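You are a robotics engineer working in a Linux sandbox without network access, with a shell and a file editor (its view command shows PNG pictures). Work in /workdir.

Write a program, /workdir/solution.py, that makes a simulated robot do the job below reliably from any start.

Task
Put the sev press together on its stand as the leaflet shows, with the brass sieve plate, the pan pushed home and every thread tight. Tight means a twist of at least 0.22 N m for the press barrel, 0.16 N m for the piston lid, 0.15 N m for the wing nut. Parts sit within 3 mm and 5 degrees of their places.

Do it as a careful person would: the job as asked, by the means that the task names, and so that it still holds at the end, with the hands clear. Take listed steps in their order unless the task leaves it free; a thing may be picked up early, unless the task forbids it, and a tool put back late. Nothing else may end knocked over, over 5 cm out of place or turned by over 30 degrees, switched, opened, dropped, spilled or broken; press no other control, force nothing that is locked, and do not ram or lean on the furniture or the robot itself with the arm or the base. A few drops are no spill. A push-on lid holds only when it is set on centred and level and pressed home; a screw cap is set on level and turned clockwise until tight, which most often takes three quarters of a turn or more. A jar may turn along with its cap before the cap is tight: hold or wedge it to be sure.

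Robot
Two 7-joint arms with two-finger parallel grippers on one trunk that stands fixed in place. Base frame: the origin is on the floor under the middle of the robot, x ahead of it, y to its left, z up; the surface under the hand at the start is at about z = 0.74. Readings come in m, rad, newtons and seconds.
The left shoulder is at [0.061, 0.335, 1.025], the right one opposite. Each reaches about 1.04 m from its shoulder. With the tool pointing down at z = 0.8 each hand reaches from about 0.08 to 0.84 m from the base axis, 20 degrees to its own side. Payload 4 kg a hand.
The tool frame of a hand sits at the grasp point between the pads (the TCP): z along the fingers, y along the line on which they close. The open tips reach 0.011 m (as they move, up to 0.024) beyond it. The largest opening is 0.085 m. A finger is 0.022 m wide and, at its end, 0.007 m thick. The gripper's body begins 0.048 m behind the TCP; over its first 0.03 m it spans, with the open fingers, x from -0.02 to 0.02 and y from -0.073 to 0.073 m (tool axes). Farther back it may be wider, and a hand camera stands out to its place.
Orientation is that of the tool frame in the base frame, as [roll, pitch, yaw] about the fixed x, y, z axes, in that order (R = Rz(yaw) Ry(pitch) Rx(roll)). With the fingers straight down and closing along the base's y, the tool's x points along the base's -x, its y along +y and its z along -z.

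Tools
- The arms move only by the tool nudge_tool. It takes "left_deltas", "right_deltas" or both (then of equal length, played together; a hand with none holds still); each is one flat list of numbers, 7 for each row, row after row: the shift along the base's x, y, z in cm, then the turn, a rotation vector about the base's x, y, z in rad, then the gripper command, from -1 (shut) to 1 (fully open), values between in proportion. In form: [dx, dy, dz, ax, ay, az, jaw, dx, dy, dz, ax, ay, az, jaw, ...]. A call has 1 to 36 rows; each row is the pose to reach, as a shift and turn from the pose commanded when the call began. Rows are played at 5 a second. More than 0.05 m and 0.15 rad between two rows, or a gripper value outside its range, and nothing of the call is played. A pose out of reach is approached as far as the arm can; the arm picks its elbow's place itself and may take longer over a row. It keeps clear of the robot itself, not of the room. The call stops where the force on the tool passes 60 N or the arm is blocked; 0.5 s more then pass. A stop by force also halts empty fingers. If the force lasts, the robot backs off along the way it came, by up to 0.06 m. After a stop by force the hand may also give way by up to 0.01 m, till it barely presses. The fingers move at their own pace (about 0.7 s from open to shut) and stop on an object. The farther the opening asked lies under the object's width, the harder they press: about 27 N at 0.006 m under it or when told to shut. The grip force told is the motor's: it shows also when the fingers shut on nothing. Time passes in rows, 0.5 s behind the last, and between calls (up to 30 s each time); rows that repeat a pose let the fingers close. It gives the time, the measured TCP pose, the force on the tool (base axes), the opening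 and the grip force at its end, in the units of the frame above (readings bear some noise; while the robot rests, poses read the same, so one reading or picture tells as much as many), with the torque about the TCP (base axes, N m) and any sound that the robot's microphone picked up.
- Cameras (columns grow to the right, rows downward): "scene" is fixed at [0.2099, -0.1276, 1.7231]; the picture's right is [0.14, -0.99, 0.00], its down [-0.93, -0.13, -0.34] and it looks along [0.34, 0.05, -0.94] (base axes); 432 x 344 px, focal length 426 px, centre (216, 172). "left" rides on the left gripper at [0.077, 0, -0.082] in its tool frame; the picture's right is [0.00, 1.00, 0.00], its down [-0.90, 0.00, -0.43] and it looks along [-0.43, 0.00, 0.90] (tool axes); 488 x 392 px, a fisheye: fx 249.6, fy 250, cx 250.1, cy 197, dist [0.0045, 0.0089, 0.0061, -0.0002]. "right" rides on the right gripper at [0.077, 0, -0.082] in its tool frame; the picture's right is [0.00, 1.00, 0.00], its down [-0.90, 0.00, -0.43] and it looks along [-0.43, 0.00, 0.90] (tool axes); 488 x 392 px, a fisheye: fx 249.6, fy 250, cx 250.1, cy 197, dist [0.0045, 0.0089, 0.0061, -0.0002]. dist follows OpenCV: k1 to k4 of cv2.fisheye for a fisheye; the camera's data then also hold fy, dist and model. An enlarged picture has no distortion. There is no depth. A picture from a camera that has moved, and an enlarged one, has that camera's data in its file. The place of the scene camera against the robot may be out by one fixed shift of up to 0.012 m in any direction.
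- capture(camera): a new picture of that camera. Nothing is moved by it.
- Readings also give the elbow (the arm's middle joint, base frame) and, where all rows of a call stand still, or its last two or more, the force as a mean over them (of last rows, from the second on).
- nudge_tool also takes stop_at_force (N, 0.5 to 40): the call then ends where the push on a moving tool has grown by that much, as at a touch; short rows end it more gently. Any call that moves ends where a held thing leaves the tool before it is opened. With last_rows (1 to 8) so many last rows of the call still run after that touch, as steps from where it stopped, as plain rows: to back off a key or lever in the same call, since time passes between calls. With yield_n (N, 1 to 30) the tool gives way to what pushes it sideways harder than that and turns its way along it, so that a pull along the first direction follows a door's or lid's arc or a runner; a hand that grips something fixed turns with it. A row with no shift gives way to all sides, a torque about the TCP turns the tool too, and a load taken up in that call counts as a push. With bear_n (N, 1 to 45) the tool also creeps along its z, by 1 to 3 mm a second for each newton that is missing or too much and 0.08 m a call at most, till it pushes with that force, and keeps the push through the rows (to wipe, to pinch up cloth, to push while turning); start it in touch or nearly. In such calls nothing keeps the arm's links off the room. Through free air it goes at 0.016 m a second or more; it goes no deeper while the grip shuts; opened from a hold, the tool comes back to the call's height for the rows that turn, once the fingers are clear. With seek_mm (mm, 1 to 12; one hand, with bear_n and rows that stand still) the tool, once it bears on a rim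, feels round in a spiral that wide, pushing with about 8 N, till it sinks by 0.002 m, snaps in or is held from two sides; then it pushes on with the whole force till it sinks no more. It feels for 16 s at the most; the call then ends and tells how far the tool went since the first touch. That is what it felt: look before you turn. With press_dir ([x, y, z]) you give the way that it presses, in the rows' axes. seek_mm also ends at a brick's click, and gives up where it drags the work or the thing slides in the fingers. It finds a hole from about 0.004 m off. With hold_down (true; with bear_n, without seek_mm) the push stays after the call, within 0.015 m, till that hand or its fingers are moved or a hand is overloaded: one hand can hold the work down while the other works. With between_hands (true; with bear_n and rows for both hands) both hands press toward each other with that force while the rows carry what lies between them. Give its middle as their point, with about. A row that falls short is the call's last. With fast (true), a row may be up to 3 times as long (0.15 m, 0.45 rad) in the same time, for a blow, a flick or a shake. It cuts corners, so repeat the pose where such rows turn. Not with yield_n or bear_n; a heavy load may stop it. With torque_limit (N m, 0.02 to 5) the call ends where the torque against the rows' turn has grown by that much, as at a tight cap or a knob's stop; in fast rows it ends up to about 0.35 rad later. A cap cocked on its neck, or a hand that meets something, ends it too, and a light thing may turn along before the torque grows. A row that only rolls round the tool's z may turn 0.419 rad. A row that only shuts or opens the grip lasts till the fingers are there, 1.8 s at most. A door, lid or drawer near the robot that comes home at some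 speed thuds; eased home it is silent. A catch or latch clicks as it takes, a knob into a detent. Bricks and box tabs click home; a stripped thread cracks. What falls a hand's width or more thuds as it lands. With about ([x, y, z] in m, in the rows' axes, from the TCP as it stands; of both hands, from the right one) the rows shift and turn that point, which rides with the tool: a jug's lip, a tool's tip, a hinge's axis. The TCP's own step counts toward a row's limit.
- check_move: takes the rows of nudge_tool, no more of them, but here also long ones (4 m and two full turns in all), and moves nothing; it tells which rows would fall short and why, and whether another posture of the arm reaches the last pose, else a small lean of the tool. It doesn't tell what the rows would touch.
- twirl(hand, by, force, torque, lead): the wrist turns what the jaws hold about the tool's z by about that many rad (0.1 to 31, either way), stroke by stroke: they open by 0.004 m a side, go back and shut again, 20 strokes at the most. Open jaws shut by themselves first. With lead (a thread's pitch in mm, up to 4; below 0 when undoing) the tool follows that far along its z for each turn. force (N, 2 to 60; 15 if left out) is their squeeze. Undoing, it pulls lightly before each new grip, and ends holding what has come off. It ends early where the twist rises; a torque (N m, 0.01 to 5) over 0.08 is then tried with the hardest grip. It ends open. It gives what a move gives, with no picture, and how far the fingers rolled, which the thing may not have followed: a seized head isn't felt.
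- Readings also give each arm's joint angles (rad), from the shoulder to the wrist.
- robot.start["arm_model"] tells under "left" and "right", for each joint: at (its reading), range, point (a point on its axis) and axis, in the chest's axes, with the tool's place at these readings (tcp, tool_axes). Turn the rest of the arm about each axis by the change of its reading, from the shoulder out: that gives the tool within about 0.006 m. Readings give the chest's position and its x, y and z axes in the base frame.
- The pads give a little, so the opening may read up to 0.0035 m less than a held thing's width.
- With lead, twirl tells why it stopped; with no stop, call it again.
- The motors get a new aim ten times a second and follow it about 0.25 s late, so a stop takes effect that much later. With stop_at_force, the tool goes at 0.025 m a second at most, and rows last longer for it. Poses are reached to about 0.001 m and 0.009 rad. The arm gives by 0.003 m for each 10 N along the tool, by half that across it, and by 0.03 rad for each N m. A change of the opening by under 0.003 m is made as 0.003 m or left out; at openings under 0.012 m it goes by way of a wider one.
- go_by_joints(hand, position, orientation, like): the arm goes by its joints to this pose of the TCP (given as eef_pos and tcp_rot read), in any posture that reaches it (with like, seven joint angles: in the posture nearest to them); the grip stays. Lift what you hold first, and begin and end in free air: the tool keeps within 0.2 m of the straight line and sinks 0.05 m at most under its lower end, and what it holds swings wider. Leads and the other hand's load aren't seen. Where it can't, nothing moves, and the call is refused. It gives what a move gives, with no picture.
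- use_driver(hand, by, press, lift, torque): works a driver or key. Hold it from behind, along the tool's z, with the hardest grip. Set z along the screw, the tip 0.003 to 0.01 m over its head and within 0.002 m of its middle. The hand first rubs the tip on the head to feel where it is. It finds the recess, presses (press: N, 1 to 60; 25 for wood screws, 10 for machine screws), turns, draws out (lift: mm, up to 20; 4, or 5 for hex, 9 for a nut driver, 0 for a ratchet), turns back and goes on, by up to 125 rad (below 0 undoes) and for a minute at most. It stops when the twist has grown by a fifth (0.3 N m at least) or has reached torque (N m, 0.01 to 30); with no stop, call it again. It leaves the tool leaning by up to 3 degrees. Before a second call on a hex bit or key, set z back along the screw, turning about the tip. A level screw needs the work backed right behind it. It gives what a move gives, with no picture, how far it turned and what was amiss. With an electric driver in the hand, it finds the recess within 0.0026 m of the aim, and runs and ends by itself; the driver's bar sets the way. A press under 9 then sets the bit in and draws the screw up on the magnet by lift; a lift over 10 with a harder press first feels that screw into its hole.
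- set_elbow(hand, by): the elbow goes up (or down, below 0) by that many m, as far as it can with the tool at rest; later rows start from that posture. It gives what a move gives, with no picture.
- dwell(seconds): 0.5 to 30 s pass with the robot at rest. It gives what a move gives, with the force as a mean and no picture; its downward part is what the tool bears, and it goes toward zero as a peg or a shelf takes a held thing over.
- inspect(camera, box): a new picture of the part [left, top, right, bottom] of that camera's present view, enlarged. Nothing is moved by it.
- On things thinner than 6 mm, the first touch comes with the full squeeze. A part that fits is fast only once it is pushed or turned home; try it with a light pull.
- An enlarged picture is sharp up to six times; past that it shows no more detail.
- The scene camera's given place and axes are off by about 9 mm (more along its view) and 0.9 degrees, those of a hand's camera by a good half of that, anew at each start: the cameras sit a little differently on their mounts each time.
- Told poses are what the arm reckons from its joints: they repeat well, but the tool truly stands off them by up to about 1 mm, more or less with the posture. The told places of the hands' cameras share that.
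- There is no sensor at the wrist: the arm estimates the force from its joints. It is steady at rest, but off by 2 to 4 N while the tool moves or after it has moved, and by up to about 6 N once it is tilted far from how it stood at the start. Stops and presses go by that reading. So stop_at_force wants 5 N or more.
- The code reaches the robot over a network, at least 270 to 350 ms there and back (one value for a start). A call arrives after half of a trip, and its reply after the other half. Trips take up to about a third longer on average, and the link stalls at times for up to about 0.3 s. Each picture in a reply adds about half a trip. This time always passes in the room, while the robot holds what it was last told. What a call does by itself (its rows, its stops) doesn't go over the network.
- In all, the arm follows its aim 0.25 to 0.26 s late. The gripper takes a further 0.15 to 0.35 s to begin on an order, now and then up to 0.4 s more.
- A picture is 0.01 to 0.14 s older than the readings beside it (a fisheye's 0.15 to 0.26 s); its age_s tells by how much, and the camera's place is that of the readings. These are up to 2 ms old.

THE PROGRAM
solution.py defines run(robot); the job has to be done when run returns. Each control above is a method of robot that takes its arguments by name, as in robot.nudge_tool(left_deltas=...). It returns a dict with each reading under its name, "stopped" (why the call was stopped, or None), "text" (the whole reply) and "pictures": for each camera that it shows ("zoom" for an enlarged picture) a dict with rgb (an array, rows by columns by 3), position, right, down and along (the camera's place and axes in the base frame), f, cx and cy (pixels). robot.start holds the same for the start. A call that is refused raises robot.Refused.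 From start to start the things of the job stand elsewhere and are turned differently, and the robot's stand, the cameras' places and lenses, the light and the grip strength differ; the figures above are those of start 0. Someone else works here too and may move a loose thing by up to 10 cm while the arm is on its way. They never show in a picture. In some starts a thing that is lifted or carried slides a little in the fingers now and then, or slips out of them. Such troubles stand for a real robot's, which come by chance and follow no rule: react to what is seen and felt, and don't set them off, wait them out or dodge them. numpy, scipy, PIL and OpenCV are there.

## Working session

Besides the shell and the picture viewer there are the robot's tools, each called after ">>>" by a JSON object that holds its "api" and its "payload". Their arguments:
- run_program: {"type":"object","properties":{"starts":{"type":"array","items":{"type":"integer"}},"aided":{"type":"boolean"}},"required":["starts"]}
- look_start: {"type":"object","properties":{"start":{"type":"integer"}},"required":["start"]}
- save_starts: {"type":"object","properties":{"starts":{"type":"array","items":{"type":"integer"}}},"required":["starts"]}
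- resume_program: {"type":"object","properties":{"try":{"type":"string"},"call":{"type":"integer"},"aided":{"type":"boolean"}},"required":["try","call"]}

Start 0 reads:
clock: 0.0
left_eef_pos: [0.4456, 0.1115, 1.1019]
left_tcp_rot: [-3.141, 0.002, 3.142]
left_contact_force: [0.0, 0.0, 0.0]
left_ft_torque: [0.0, 0.0, 0.0]
left_opening: 0.0853
left_grasp_force: 0.0
left_joint angles: [0.255, 0.34, -0.389, 1.293, 0.127, 1.532, 2.515]
left_elbow: [0.1951, 0.3008, 1.422]
right_eef_pos: [0.4229, -0.3422, 1.0931]
right_tcp_rot: [-3.142, 0.002, 3.141]
right_contact_force: [0.0, 0.0, 0.0]
right_ft_torque: [0.0, 0.0, 0.0]
right_opening: 0.0853
right_grasp_force: 0.2
right_joint angles: [2.053, -0.641, 1.347, 1.604, 0.627, 1.676, 2.457]
right_elbow: [0.1839, -0.544, 1.3661]
chest position: [-0.0, -0.0, 1.0246]
chest axes: [[1.0, 0.0004, 0.0], [-0.0004, 1.0, 0.0], [0.0, 0.0, 1.0]]
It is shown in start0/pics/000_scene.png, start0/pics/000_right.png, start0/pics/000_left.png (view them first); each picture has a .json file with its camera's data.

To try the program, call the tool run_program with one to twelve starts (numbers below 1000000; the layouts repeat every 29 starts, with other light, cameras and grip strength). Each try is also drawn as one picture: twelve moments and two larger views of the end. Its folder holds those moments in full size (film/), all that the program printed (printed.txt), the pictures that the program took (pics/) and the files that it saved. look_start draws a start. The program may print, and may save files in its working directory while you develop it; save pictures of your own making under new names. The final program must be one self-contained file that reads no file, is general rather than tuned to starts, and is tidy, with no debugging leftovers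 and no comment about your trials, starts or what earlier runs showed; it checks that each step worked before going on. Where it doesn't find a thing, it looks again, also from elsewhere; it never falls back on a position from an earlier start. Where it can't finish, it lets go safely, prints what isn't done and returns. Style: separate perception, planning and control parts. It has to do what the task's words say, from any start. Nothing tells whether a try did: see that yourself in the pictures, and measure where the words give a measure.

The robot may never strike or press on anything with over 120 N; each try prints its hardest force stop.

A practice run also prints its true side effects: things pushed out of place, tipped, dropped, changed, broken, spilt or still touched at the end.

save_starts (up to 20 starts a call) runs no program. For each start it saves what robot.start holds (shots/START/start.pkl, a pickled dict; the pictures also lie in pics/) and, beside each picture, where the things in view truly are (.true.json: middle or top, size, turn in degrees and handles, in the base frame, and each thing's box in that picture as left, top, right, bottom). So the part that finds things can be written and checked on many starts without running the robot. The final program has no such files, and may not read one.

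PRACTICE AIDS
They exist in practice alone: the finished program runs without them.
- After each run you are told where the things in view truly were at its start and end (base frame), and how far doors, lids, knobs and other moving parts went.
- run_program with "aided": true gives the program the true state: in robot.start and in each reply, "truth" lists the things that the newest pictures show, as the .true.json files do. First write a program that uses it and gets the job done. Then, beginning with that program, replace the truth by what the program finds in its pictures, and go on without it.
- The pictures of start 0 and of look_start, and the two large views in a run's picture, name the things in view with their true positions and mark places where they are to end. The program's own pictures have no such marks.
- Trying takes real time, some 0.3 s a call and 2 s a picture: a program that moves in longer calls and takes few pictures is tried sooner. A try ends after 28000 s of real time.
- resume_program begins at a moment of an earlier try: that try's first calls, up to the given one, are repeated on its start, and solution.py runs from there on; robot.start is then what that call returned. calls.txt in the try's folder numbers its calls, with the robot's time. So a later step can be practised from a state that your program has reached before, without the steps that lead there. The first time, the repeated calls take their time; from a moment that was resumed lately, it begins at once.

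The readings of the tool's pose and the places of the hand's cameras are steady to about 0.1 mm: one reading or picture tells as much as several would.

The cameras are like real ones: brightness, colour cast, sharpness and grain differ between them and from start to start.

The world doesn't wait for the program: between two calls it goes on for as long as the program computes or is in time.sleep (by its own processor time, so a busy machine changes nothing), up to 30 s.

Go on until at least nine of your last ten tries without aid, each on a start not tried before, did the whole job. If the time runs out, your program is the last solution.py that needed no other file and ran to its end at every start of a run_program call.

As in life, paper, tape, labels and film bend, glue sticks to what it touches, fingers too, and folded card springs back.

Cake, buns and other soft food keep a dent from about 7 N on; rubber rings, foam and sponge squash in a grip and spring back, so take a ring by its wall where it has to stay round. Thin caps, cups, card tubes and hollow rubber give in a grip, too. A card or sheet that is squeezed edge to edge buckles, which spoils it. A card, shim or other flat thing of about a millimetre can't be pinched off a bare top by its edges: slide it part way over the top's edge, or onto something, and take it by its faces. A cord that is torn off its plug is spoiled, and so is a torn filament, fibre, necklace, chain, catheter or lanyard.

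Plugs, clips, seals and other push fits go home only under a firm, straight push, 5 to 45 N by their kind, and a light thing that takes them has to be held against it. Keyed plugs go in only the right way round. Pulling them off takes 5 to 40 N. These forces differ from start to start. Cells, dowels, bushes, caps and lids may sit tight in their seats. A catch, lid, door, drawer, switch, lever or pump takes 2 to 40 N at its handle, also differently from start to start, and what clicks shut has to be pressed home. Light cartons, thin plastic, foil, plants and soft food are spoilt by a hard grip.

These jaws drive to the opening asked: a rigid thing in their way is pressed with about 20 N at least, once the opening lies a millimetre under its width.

```bash
cd /workdir; ls -laR . | head -50; cat start0/pics/*.json; nproc; python3 -V
```

```text
.:
total 16
drwxr-xr-x  4 agent agent 4096 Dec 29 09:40 .
drwxr-xr-x 22 root  root  4096 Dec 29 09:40 ..
drwxr-xr-x  2 agent agent 4096 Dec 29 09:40 pics
drwxr-xr-x  3 agent agent 4096 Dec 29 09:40 start0

./pics:
total 8
drwxr-xr-x 2 agent agent 4096 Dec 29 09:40 .
drwxr-xr-x 4 agent agent 4096 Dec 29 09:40 ..

./start0:
total 12
drwxr-xr-x 3 agent agent 4096 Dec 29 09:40 .
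drwxr-xr-x 4 agent agent 4096 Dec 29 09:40 ..
drwxr-xr-x 2 agent agent 4096 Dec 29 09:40 pics

./start0/pics:
total 796
drwxr-xr-x 2 agent agent   4096 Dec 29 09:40 .
drwxr-xr-x 3 agent agent   4096 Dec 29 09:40 ..
-rw-r--r-- 1 agent agent    272 Jan  1  1970 000_left.json
-rw-r--r-- 1 agent agent 246435 Jan  1  1970 000_left.png
-rw-r--r-- 1 agent agent    271 Jan  1  1970 000_right.json
-rw-r--r-- 1 agent agent 293676 Jan  1  1970 000_right.png
-rw-r--r-- 1 agent agent    198 Jan  1  1970 000_scene.json
-rw-r--r-- 1 agent agent 249830 Jan  1  1970 000_scene.png
{"position": [0.3677, 0.1114, 1.1819], "right": [-0.0005, 1.0, -0.0002], "down": [0.9024, 0.0005, 0.4307], "along": [0.4307, 0.0001, -0.9024], "f": 249.6, "cx": 250.1, "cy": 197.0, "fy": 250.0, "dist": [0.0045, 0.0089, 0.0061, -0.0002], "model": "fisheye", "age_s": 0.226}{"position": [0.346, -0.3412, 1.175], "right": [-0.0008, 1.0, -0.0003], "down": [0.9025, 0.0008, 0.4308], "along": [0.4308, 0.0001, -0.9025], "f": 249.6, "cx": 250.1, "cy": 197.0, "fy": 250.0, "dist": [0.0045, 0.0089, 0.0061, -0.0002], "model": "fisheye", "age_s": 0.227}{"position": [0.2099, -0.1276, 1.7231], "right": [0.138, -0.9904, 0.0], "down": [-0.9316, -0.1298, -0.3394], "along": [0.3362, 0.0469, -0.9406], "f": 426.0, "cx": 216.0, "cy": 172.0, "age_s": 0.104}2
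Python 3.13.15
```

View /workdir/start0/pics/000_scene.png

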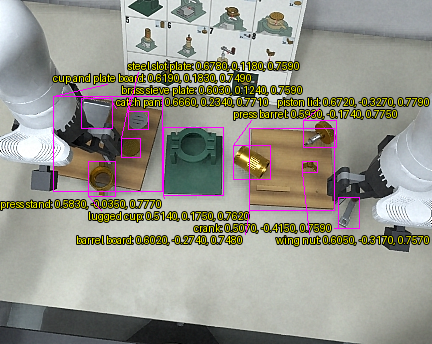

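View /workdir/start0/pics/000_right.png

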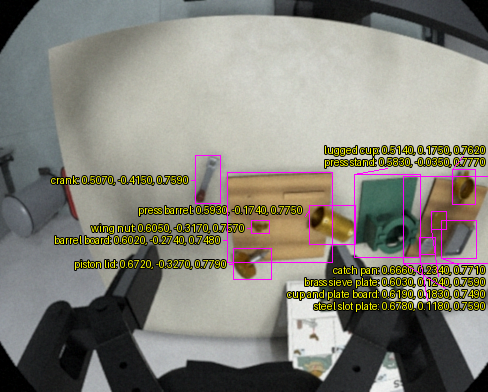

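View /workdir/start0/pics/000_left.png

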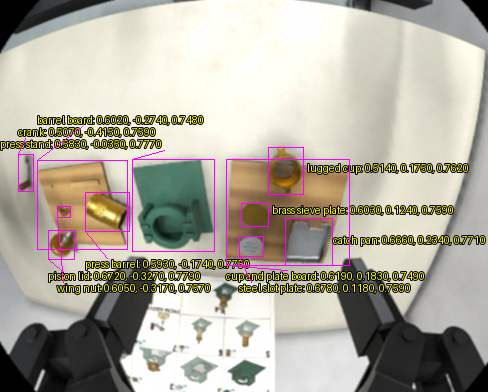

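>>> {"api": "save_starts", "payload": {"starts": [0,1,2,3,4,5,6,7,8,9,10,11,12,13,14,15,16,17,18,19]}}

```text
shots/0: start.pkl, pics/000_scene.true.json, pics/000_right.true.json, pics/000_left.true.json
shots/1: start.pkl, pics/000_scene.true.json, pics/000_right.true.json, pics/000_left.true.json
shots/2: start.pkl, pics/000_scene.true.json, pics/000_right.true.json, pics/000_left.true.json
shots/3: start.pkl, pics/000_scene.true.json, pics/000_right.true.json, pics/000_left.true.json
shots/4: start.pkl, pics/000_scene.true.json, pics/000_right.true.json, pics/000_left.true.json
shots/5: start.pkl, pics/000_scene.true.json, pics/000_right.true.json, pics/000_left.true.json
shots/6: start.pkl, pics/000_scene.true.json, pics/000_right.true.json, pics/000_left.true.json
shots/7: start.pkl, pics/000_scene.true.json, pics/000_right.true.json, pics/000_left.true.json
shots/8: start.pkl, pics/000_scene.true.json, pics/000_right.true.json, pics/000_left.true.json
shots/9: start.pkl, pics/000_scene.true.json, pics/000_right.true.json, pics/000_left.true.json
shots/10: start.pkl, pics/000_scene.true.json, pics/000_right.true.json, pics/000_left.true.json
shots/11: start.pkl, pics/000_scene.true.json, pics/000_right.true.json, pics/000_left.true.json
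shots/12: start.pkl, pics/000_scene.true.json, pics/000_right.true.json, pics/000_left.true.json
shots/13: start.pkl, pics/000_scene.true.json, pics/000_right.true.json, pics/000_left.true.json
shots/14: start.pkl, pics/000_scene.true.json, pics/000_right.true.json, pics/000_left.true.json
shots/15: start.pkl, pics/000_scene.true.json, pics/000_right.true.json, pics/000_left.true.json
shots/16: start.pkl, pics/000_scene.true.json, pics/000_right.true.json, pics/000_left.true.json
shots/17: start.pkl, pics/000_scene.true.json, pics/000_right.true.json, pics/000_left.true.json
shots/18: start.pkl, pics/000_scene.true.json, pics/000_right.true.json, pics/000_left.true.json
shots/19: start.pkl, pics/000_scene.true.json, pics/000_right.true.json, pics/000_left.true.json
```

>>> {"api": "look_start", "payload": {"start": 1}}

```text
clock: 0.0
left_eef_pos: [0.4454, 0.1104, 1.1046]
left_tcp_rot: [-3.14, -0.002, 3.141]
left_contact_force: [0.0, 0.0, 0.0]
left_ft_torque: [0.0, 0.0, 0.0]
left_opening: 0.0851
left_grasp_force: 0.1
left_joint angles: [0.229, 0.346, -0.433, 1.281, 0.141, 1.545, 2.499]
left_elbow: [0.198, 0.3042, 1.4211]
right_eef_pos: [0.4377, -0.3224, 1.1034]
right_tcp_rot: [-3.141, 0.0, 3.14]
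right_contact_force: [0.0, 0.0, 0.0]
right_ft_torque: [0.0, 0.0, 0.0]
right_opening: 0.0851
right_grasp_force: 0.1
right_joint angles: [-0.906, 0.517, -1.51, 1.478, 0.517, 1.621, 2.573]
right_elbow: [0.1759, -0.4961, 1.3942]
chest position: [0.0001, 0.0002, 1.0248]
chest axes: [[1.0, 0.0004, 0.0], [-0.0004, 1.0, 0.0], [0.0, 0.0, 1.0]]
pictures: runs/002_start1/pics/000_scene.png, runs/002_start1/pics/000_right.png, runs/002_start1/pics/000_left.png
```

```bash
cd /workdir; cat shots/0/pics/000_scene.true.json; echo; python3 -c "
import pickle
d=pickle.load(open('shots/0/start.pkl','rb'))
for k,v in d.items():
    if k=='pictures':
        for c,p in v.items(): print(c,{a:(b if a!='rgb' else b.shape) for a,b in p.items()})
    else: print(k,':',v)
"; ls shots/0/pics
```

```text
{"time_s": 0.0, "things": [{"name": "press stand", "centre": [0.583, -0.035, 0.777], "size": [0.14, 0.155, 0.074], "yaw": -85.0, "tilt": 0, "foot_top_z": [0.74, 0.814], "box": [163, 127, 223, 195]}, {"name": "catch pan", "centre": [0.666, 0.234, 0.771], "size": [0.081, 0.104, 0.042], "yaw": -95.0, "tilt": 0, "foot_top_z": [0.75, 0.792], "box": [81, 98, 112, 128]}, {"name": "lugged cup", "centre": [0.514, 0.175, 0.762], "size": [0.086, 0.058, 0.024], "yaw": -169.0, "tilt": 0, "foot_top_z": [0.75, 0.774], "box": [88, 161, 115, 196]}, {"name": "brass sieve plate", "centre": [0.603, 0.124, 0.759], "size": [0.049, 0.049, 0.003], "yaw": -95.0, "tilt": 0, "foot_top_z": [0.758, 0.761], "box": [121, 138, 140, 157]}, {"name": "crank", "centre": [0.507, -0.415, 0.759], "size": [0.081, 0.02, 0.038], "yaw": -22.0, "tilt": 0, "foot_top_z": [0.74, 0.778], "box": [338, 197, 359, 228]}, {"name": "press barrel", "centre": [0.593, -0.174, 0.775], "size": [0.05, 0.05, 0.075], "yaw": 136.0, "tilt": 90, "foot_top_z":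 [0.75, 0.8], "box": [233, 145, 270, 179]}, {"name": "piston lid", "centre": [0.672, -0.327, 0.779], "size": [0.059, 0.059, 0.08], "yaw": -161.0, "tilt": 90, "foot_top_z": [0.75, 0.809], "box": [303, 120, 336, 147]}, {"name": "wing nut", "centre": [0.605, -0.317, 0.757], "size": [0.036, 0.015, 0.021], "yaw": -98.0, "tilt": 90, "foot_top_z": [0.75, 0.765], "box": [302, 161, 317, 172]}, {"name": "barrel board", "centre": [0.602, -0.274, 0.748], "size": [0.2, 0.2, 0.017], "yaw": -87.0, "tilt": 0, "foot_top_z": [0.74, 0.757], "box": [249, 128, 334, 210]}, {"name": "cup and plate board", "centre": [0.619, 0.183, 0.749], "size": [0.22, 0.22, 0.018], "yaw": -95.0, "tilt": 0, "foot_top_z": [0.74, 0.758], "box": [53, 96, 162, 191]}, {"name": "steel slot plate", "centre": [0.678, 0.118, 0.759], "size": [0.049, 0.049, 0.003], "yaw": -95.0, "tilt": 0, "foot_top_z": [0.758, 0.761], "box": [128, 111, 148, 129]}]}
stopped : None
text : clock: 0.0
left_eef_pos: [0.4456, 0.1115, 1.1019]
left_tcp_rot: [-3.141, 0.002, 3.142]
left_contact_force: [0.0, 0.0, 0.0]
left_ft_torque: [0.0, 0.0, 0.0]
left_opening: 0.0853
left_grasp_force: 0.0
left_joint angles: [0.255, 0.34, -0.389, 1.293, 0.127, 1.532, 2.515]
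left_elbow: [0.1951, 0.3008, 1.422]
right_eef_pos: [0.4229, -0.3422, 1.0931]
right_tcp_rot: [-3.142, 0.002, 3.141]
right_contact_force: [0.0, 0.0, 0.0]
right_ft_torque: [0.0, 0.0, 0.0]
right_opening: 0.0853
right_grasp_force: 0.2
right_joint angles: [2.053, -0.641, 1.347, 1.604, 0.627, 1.676, 2.457]
right_elbow: [0.1839, -0.544, 1.3661]
chest position: [-0.0, -0.0, 1.0246]
chest axes: [[1.0, 0.0004, 0.0], [-0.0004, 1.0, 0.0], [0.0, 0.0, 1.0]]
clock : 0.0
left_eef_pos : [0.4456, 0.1115, 1.1019]
left_tcp_rot : [-3.141, 0.002, 3.142]
left_contact_force : [0.0, 0.0, 0.0]
left_ft_torque : [0.0, 0.0, 0.0]
left_opening : 0.0853
left_grasp_force : 0.0
left_joint angles : [0.255, 0.34, -0.389, 1.293, 0.127, 1.532, 2.515]
left_elbow : [0.1951, 0.3008, 1.422]
right_eef_pos : [0.4229, -0.3422, 1.0931]
right_tcp_rot : [-3.142, 0.002, 3.141]
right_contact_force : [0.0, 0.0, 0.0]
right_ft_torque : [0.0, 0.0, 0.0]
right_opening : 0.0853
right_grasp_force : 0.2
right_joint angles : [2.053, -0.641, 1.347, 1.604, 0.627, 1.676, 2.457]
right_elbow : [0.1839, -0.544, 1.3661]
chest position : [-0.0, -0.0, 1.0246]
chest axes : [[1.0, 0.0004, 0.0], [-0.0004, 1.0, 0.0], [0.0, 0.0, 1.0]]
scene {'position': array([ 0.2099, -0.1276,  1.7231]), 'right': array([ 0.138 , -0.9904,  0.    ]), 'down': array([-0.9316, -0.1298, -0.3394]), 'along': array([ 0.3362,  0.0469, -0.9406]), 'f': 426.0, 'cx': 216.0, 'cy': 172.0, 'age_s': 0.104, 'rgb': (344, 432, 3)}
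right {'position': array([ 0.346 , -0.3412,  1.175 ]), 'right': array([-8.e-04,  1.e+00, -3.e-04]), 'down': array([9.025e-01, 8.000e-04, 4.308e-01]), 'along': array([ 4.308e-01,  1.000e-04, -9.025e-01]), 'f': 249.6, 'cx': 250.1, 'cy': 197.0, 'fy': 250.0, 'dist': array([ 0.0045,  0.0089,  0.0061, -0.0002]), 'model': 'fisheye', 'age_s': 0.227, 'rgb': (392, 488, 3)}
left {'position': array([0.3677, 0.1114, 1.1819]), 'right': array([-5.e-04,  1.e+00, -2.e-04]), 'down': array([9.024e-01, 5.000e-04, 4.307e-01]), 'along': array([ 4.307e-01,  1.000e-04, -9.024e-01]), 'f': 249.6, 'cx': 250.1, 'cy': 197.0, 'fy': 250.0, 'dist': array([ 0.0045,  0.0089,  0.0061, -0.0002]), 'model': 'fisheye', 'age_s': 0.226, 'rgb': (392, 488, 3)}
arm_model : {'left': {'at': [0.25395, 0.33964, -0.38868, 1.29242, 0.12776, 1.53292, 2.51554], 'range': [[-3.05433, 3.05433], [-2.19911, 2.19911], [-3.05433, 3.05433], [0.03491, 2.53073], [-3.05433, 3.05433], [-2.04204, 2.04204], [-3.05433, 3.05433]], 'point': [[0.06, 0.33, -0.1284], [0.0614, 0.3352, 0.0], [0.1308, 0.3238, 0.1984], [0.195, 0.301, 0.3975], [0.3599, 0.1736, 0.3905], [0.4456, 0.1114, 0.3866], [0.4456, 0.1114, 0.2191]], 'axis': [[0.0, 0.0, -1.0], [0.2512, 0.9679, 0.0], [0.3225, -0.0837, 0.9429], [0.5783, 0.806, -0.1263], [0.8092, -0.5864, -0.0374], [0.5869, 0.8097, 0.0011], [0.001, 0.0007, -1.0]], 'slides': [False, False, False, False, False, False, False], 'tcp': [0.4458, 0.1114, 0.0771], 'tool_axes': [[-1.0, 0.0012, -0.001], [0.0012, 1.0, 0.0007], [0.001, 0.0007, -1.0]]}, 'right': {'at': [2.05338, -0.64088, 1.34705, 1.60431, 0.6271, 1.67552, 2.45777], 'range': [[-3.05433, 3.05433], [-2.19911, 2.19911], [-3.05433, 3.05433], [0.03491, 2.53073], [-3.05433, 3.05433], [-2.04204, 2.04204], [-3.05433, 3.05433]], 'point': [[0.06, -0.33, -0.1284], [0.0648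, -0.3275, 0.0], [0.1288, -0.436, 0.1686], [0.1836, -0.5436, 0.341], [0.3408, -0.4091, 0.3667], [0.4224, -0.3425, 0.3779], [0.4225, -0.3423, 0.2105]], 'axis': [[0.0, 0.0, 1.0], [-0.8858, -0.4641, 0.0], [-0.2775, 0.5296, -0.8016], [-0.5593, 0.5894, 0.583], [-0.7714, -0.6275, -0.1057], [-0.631, 0.7758, -0.0006], [-0.0014, -0.0003, 1.0]], 'slides': [False, False, False, False, False, False, False], 'tcp': [0.4227, -0.3422, 0.0684], 'tool_axes': [[-1.0, 0.001, -0.0014], [0.001, 1.0, 0.0003], [0.0014, 0.0003, -1.0]]}}
000_left.json
000_left.png
000_left.true.json
000_right.json
000_right.png
000_right.true.json
000_scene.json
000_scene.png
000_scene.true.json
```

```bash
cd /workdir; mkdir -p v; python3 -c "
from PIL import Image
W,H=432,344
for part in range(2):
  im=Image.new('RGB',(W*4,H*3))
  for i in range(10):
    im.paste(Image.open(f'shots/{i+part*10}/pics/000_scene.png'),((i%4)*W,(i//4)*H))
  im.save(f'v/m{part}.png')
"
```

```text
(no output)
```

View /workdir/v/m0.png

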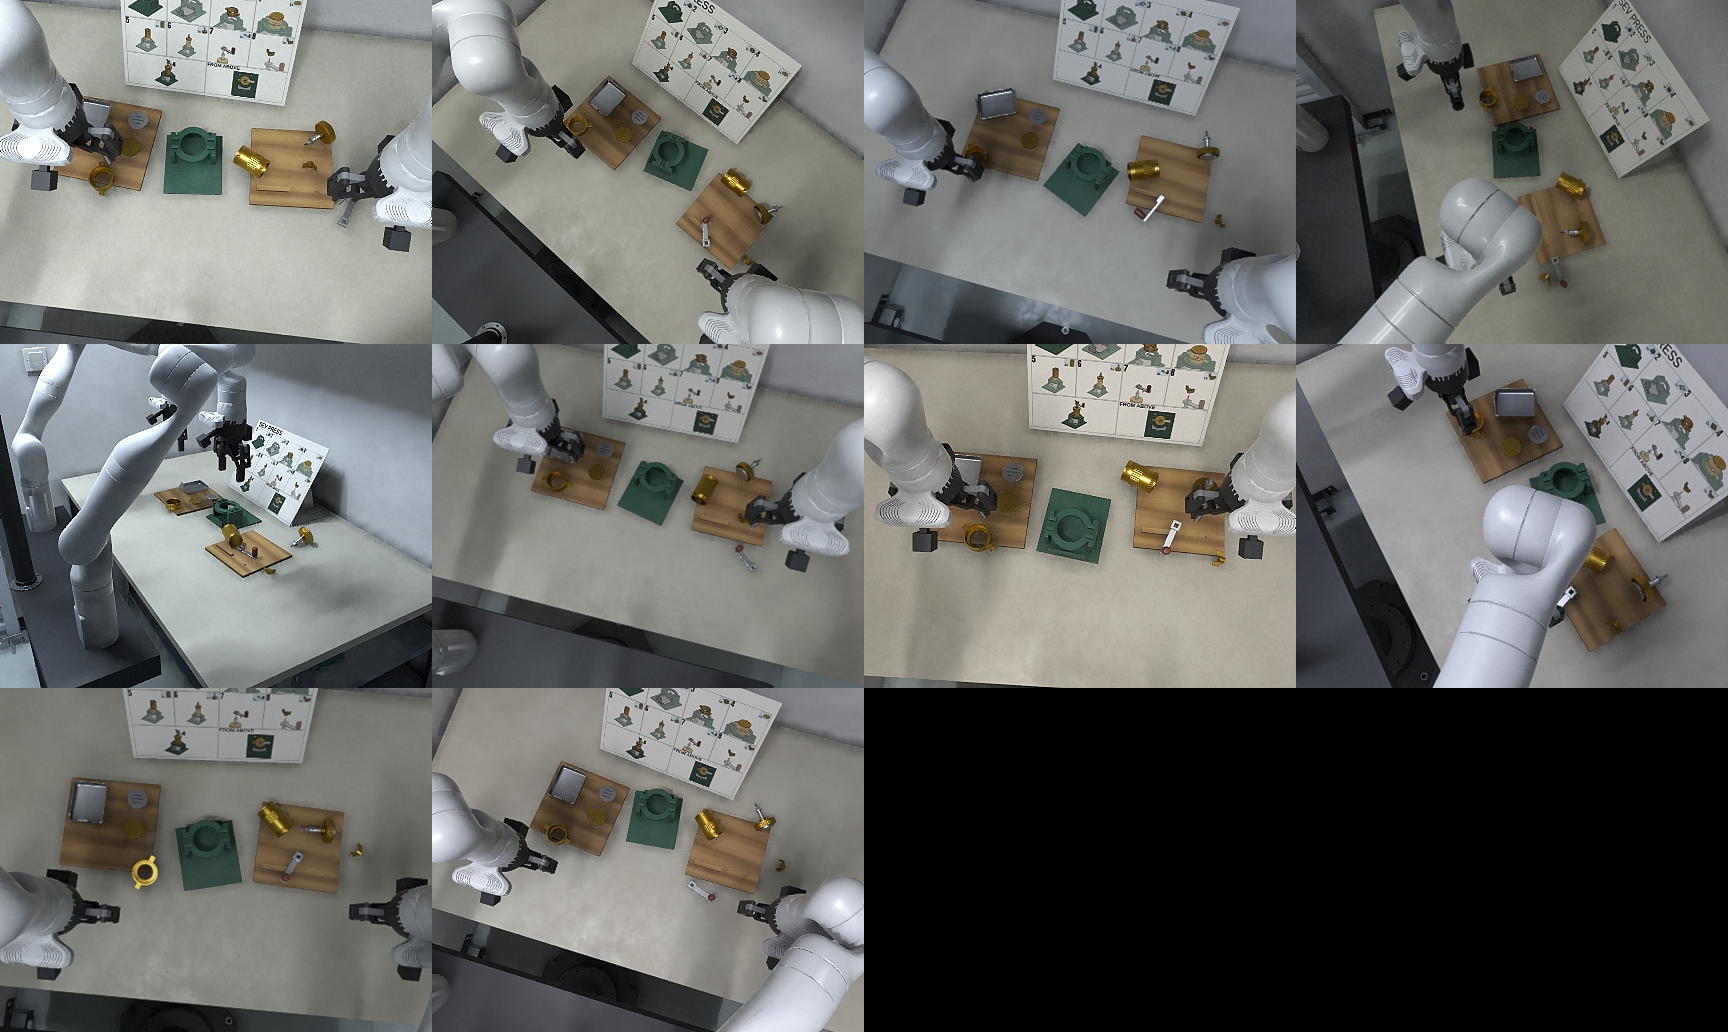

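>>> {"api": "save_starts", "payload": {"starts": [20,21,22,23,24,25,26,27,28]}}

```text
shots/20: start.pkl, pics/000_scene.true.json, pics/000_right.true.json, pics/000_left.true.json
shots/21: start.pkl, pics/000_scene.true.json, pics/000_right.true.json, pics/000_left.true.json
shots/22: start.pkl, pics/000_scene.true.json, pics/000_right.true.json, pics/000_left.true.json
shots/23: start.pkl, pics/000_scene.true.json, pics/000_right.true.json, pics/000_left.true.json
shots/24: start.pkl, pics/000_scene.true.json, pics/000_right.true.json, pics/000_left.true.json
shots/25: start.pkl, pics/000_scene.true.json, pics/000_right.true.json, pics/000_left.true.json
shots/26: start.pkl, pics/000_scene.true.json, pics/000_right.true.json, pics/000_left.true.json
shots/27: start.pkl, pics/000_scene.true.json, pics/000_right.true.json, pics/000_left.true.json
shots/28: start.pkl, pics/000_scene.true.json, pics/000_right.true.json, pics/000_left.true.json
```

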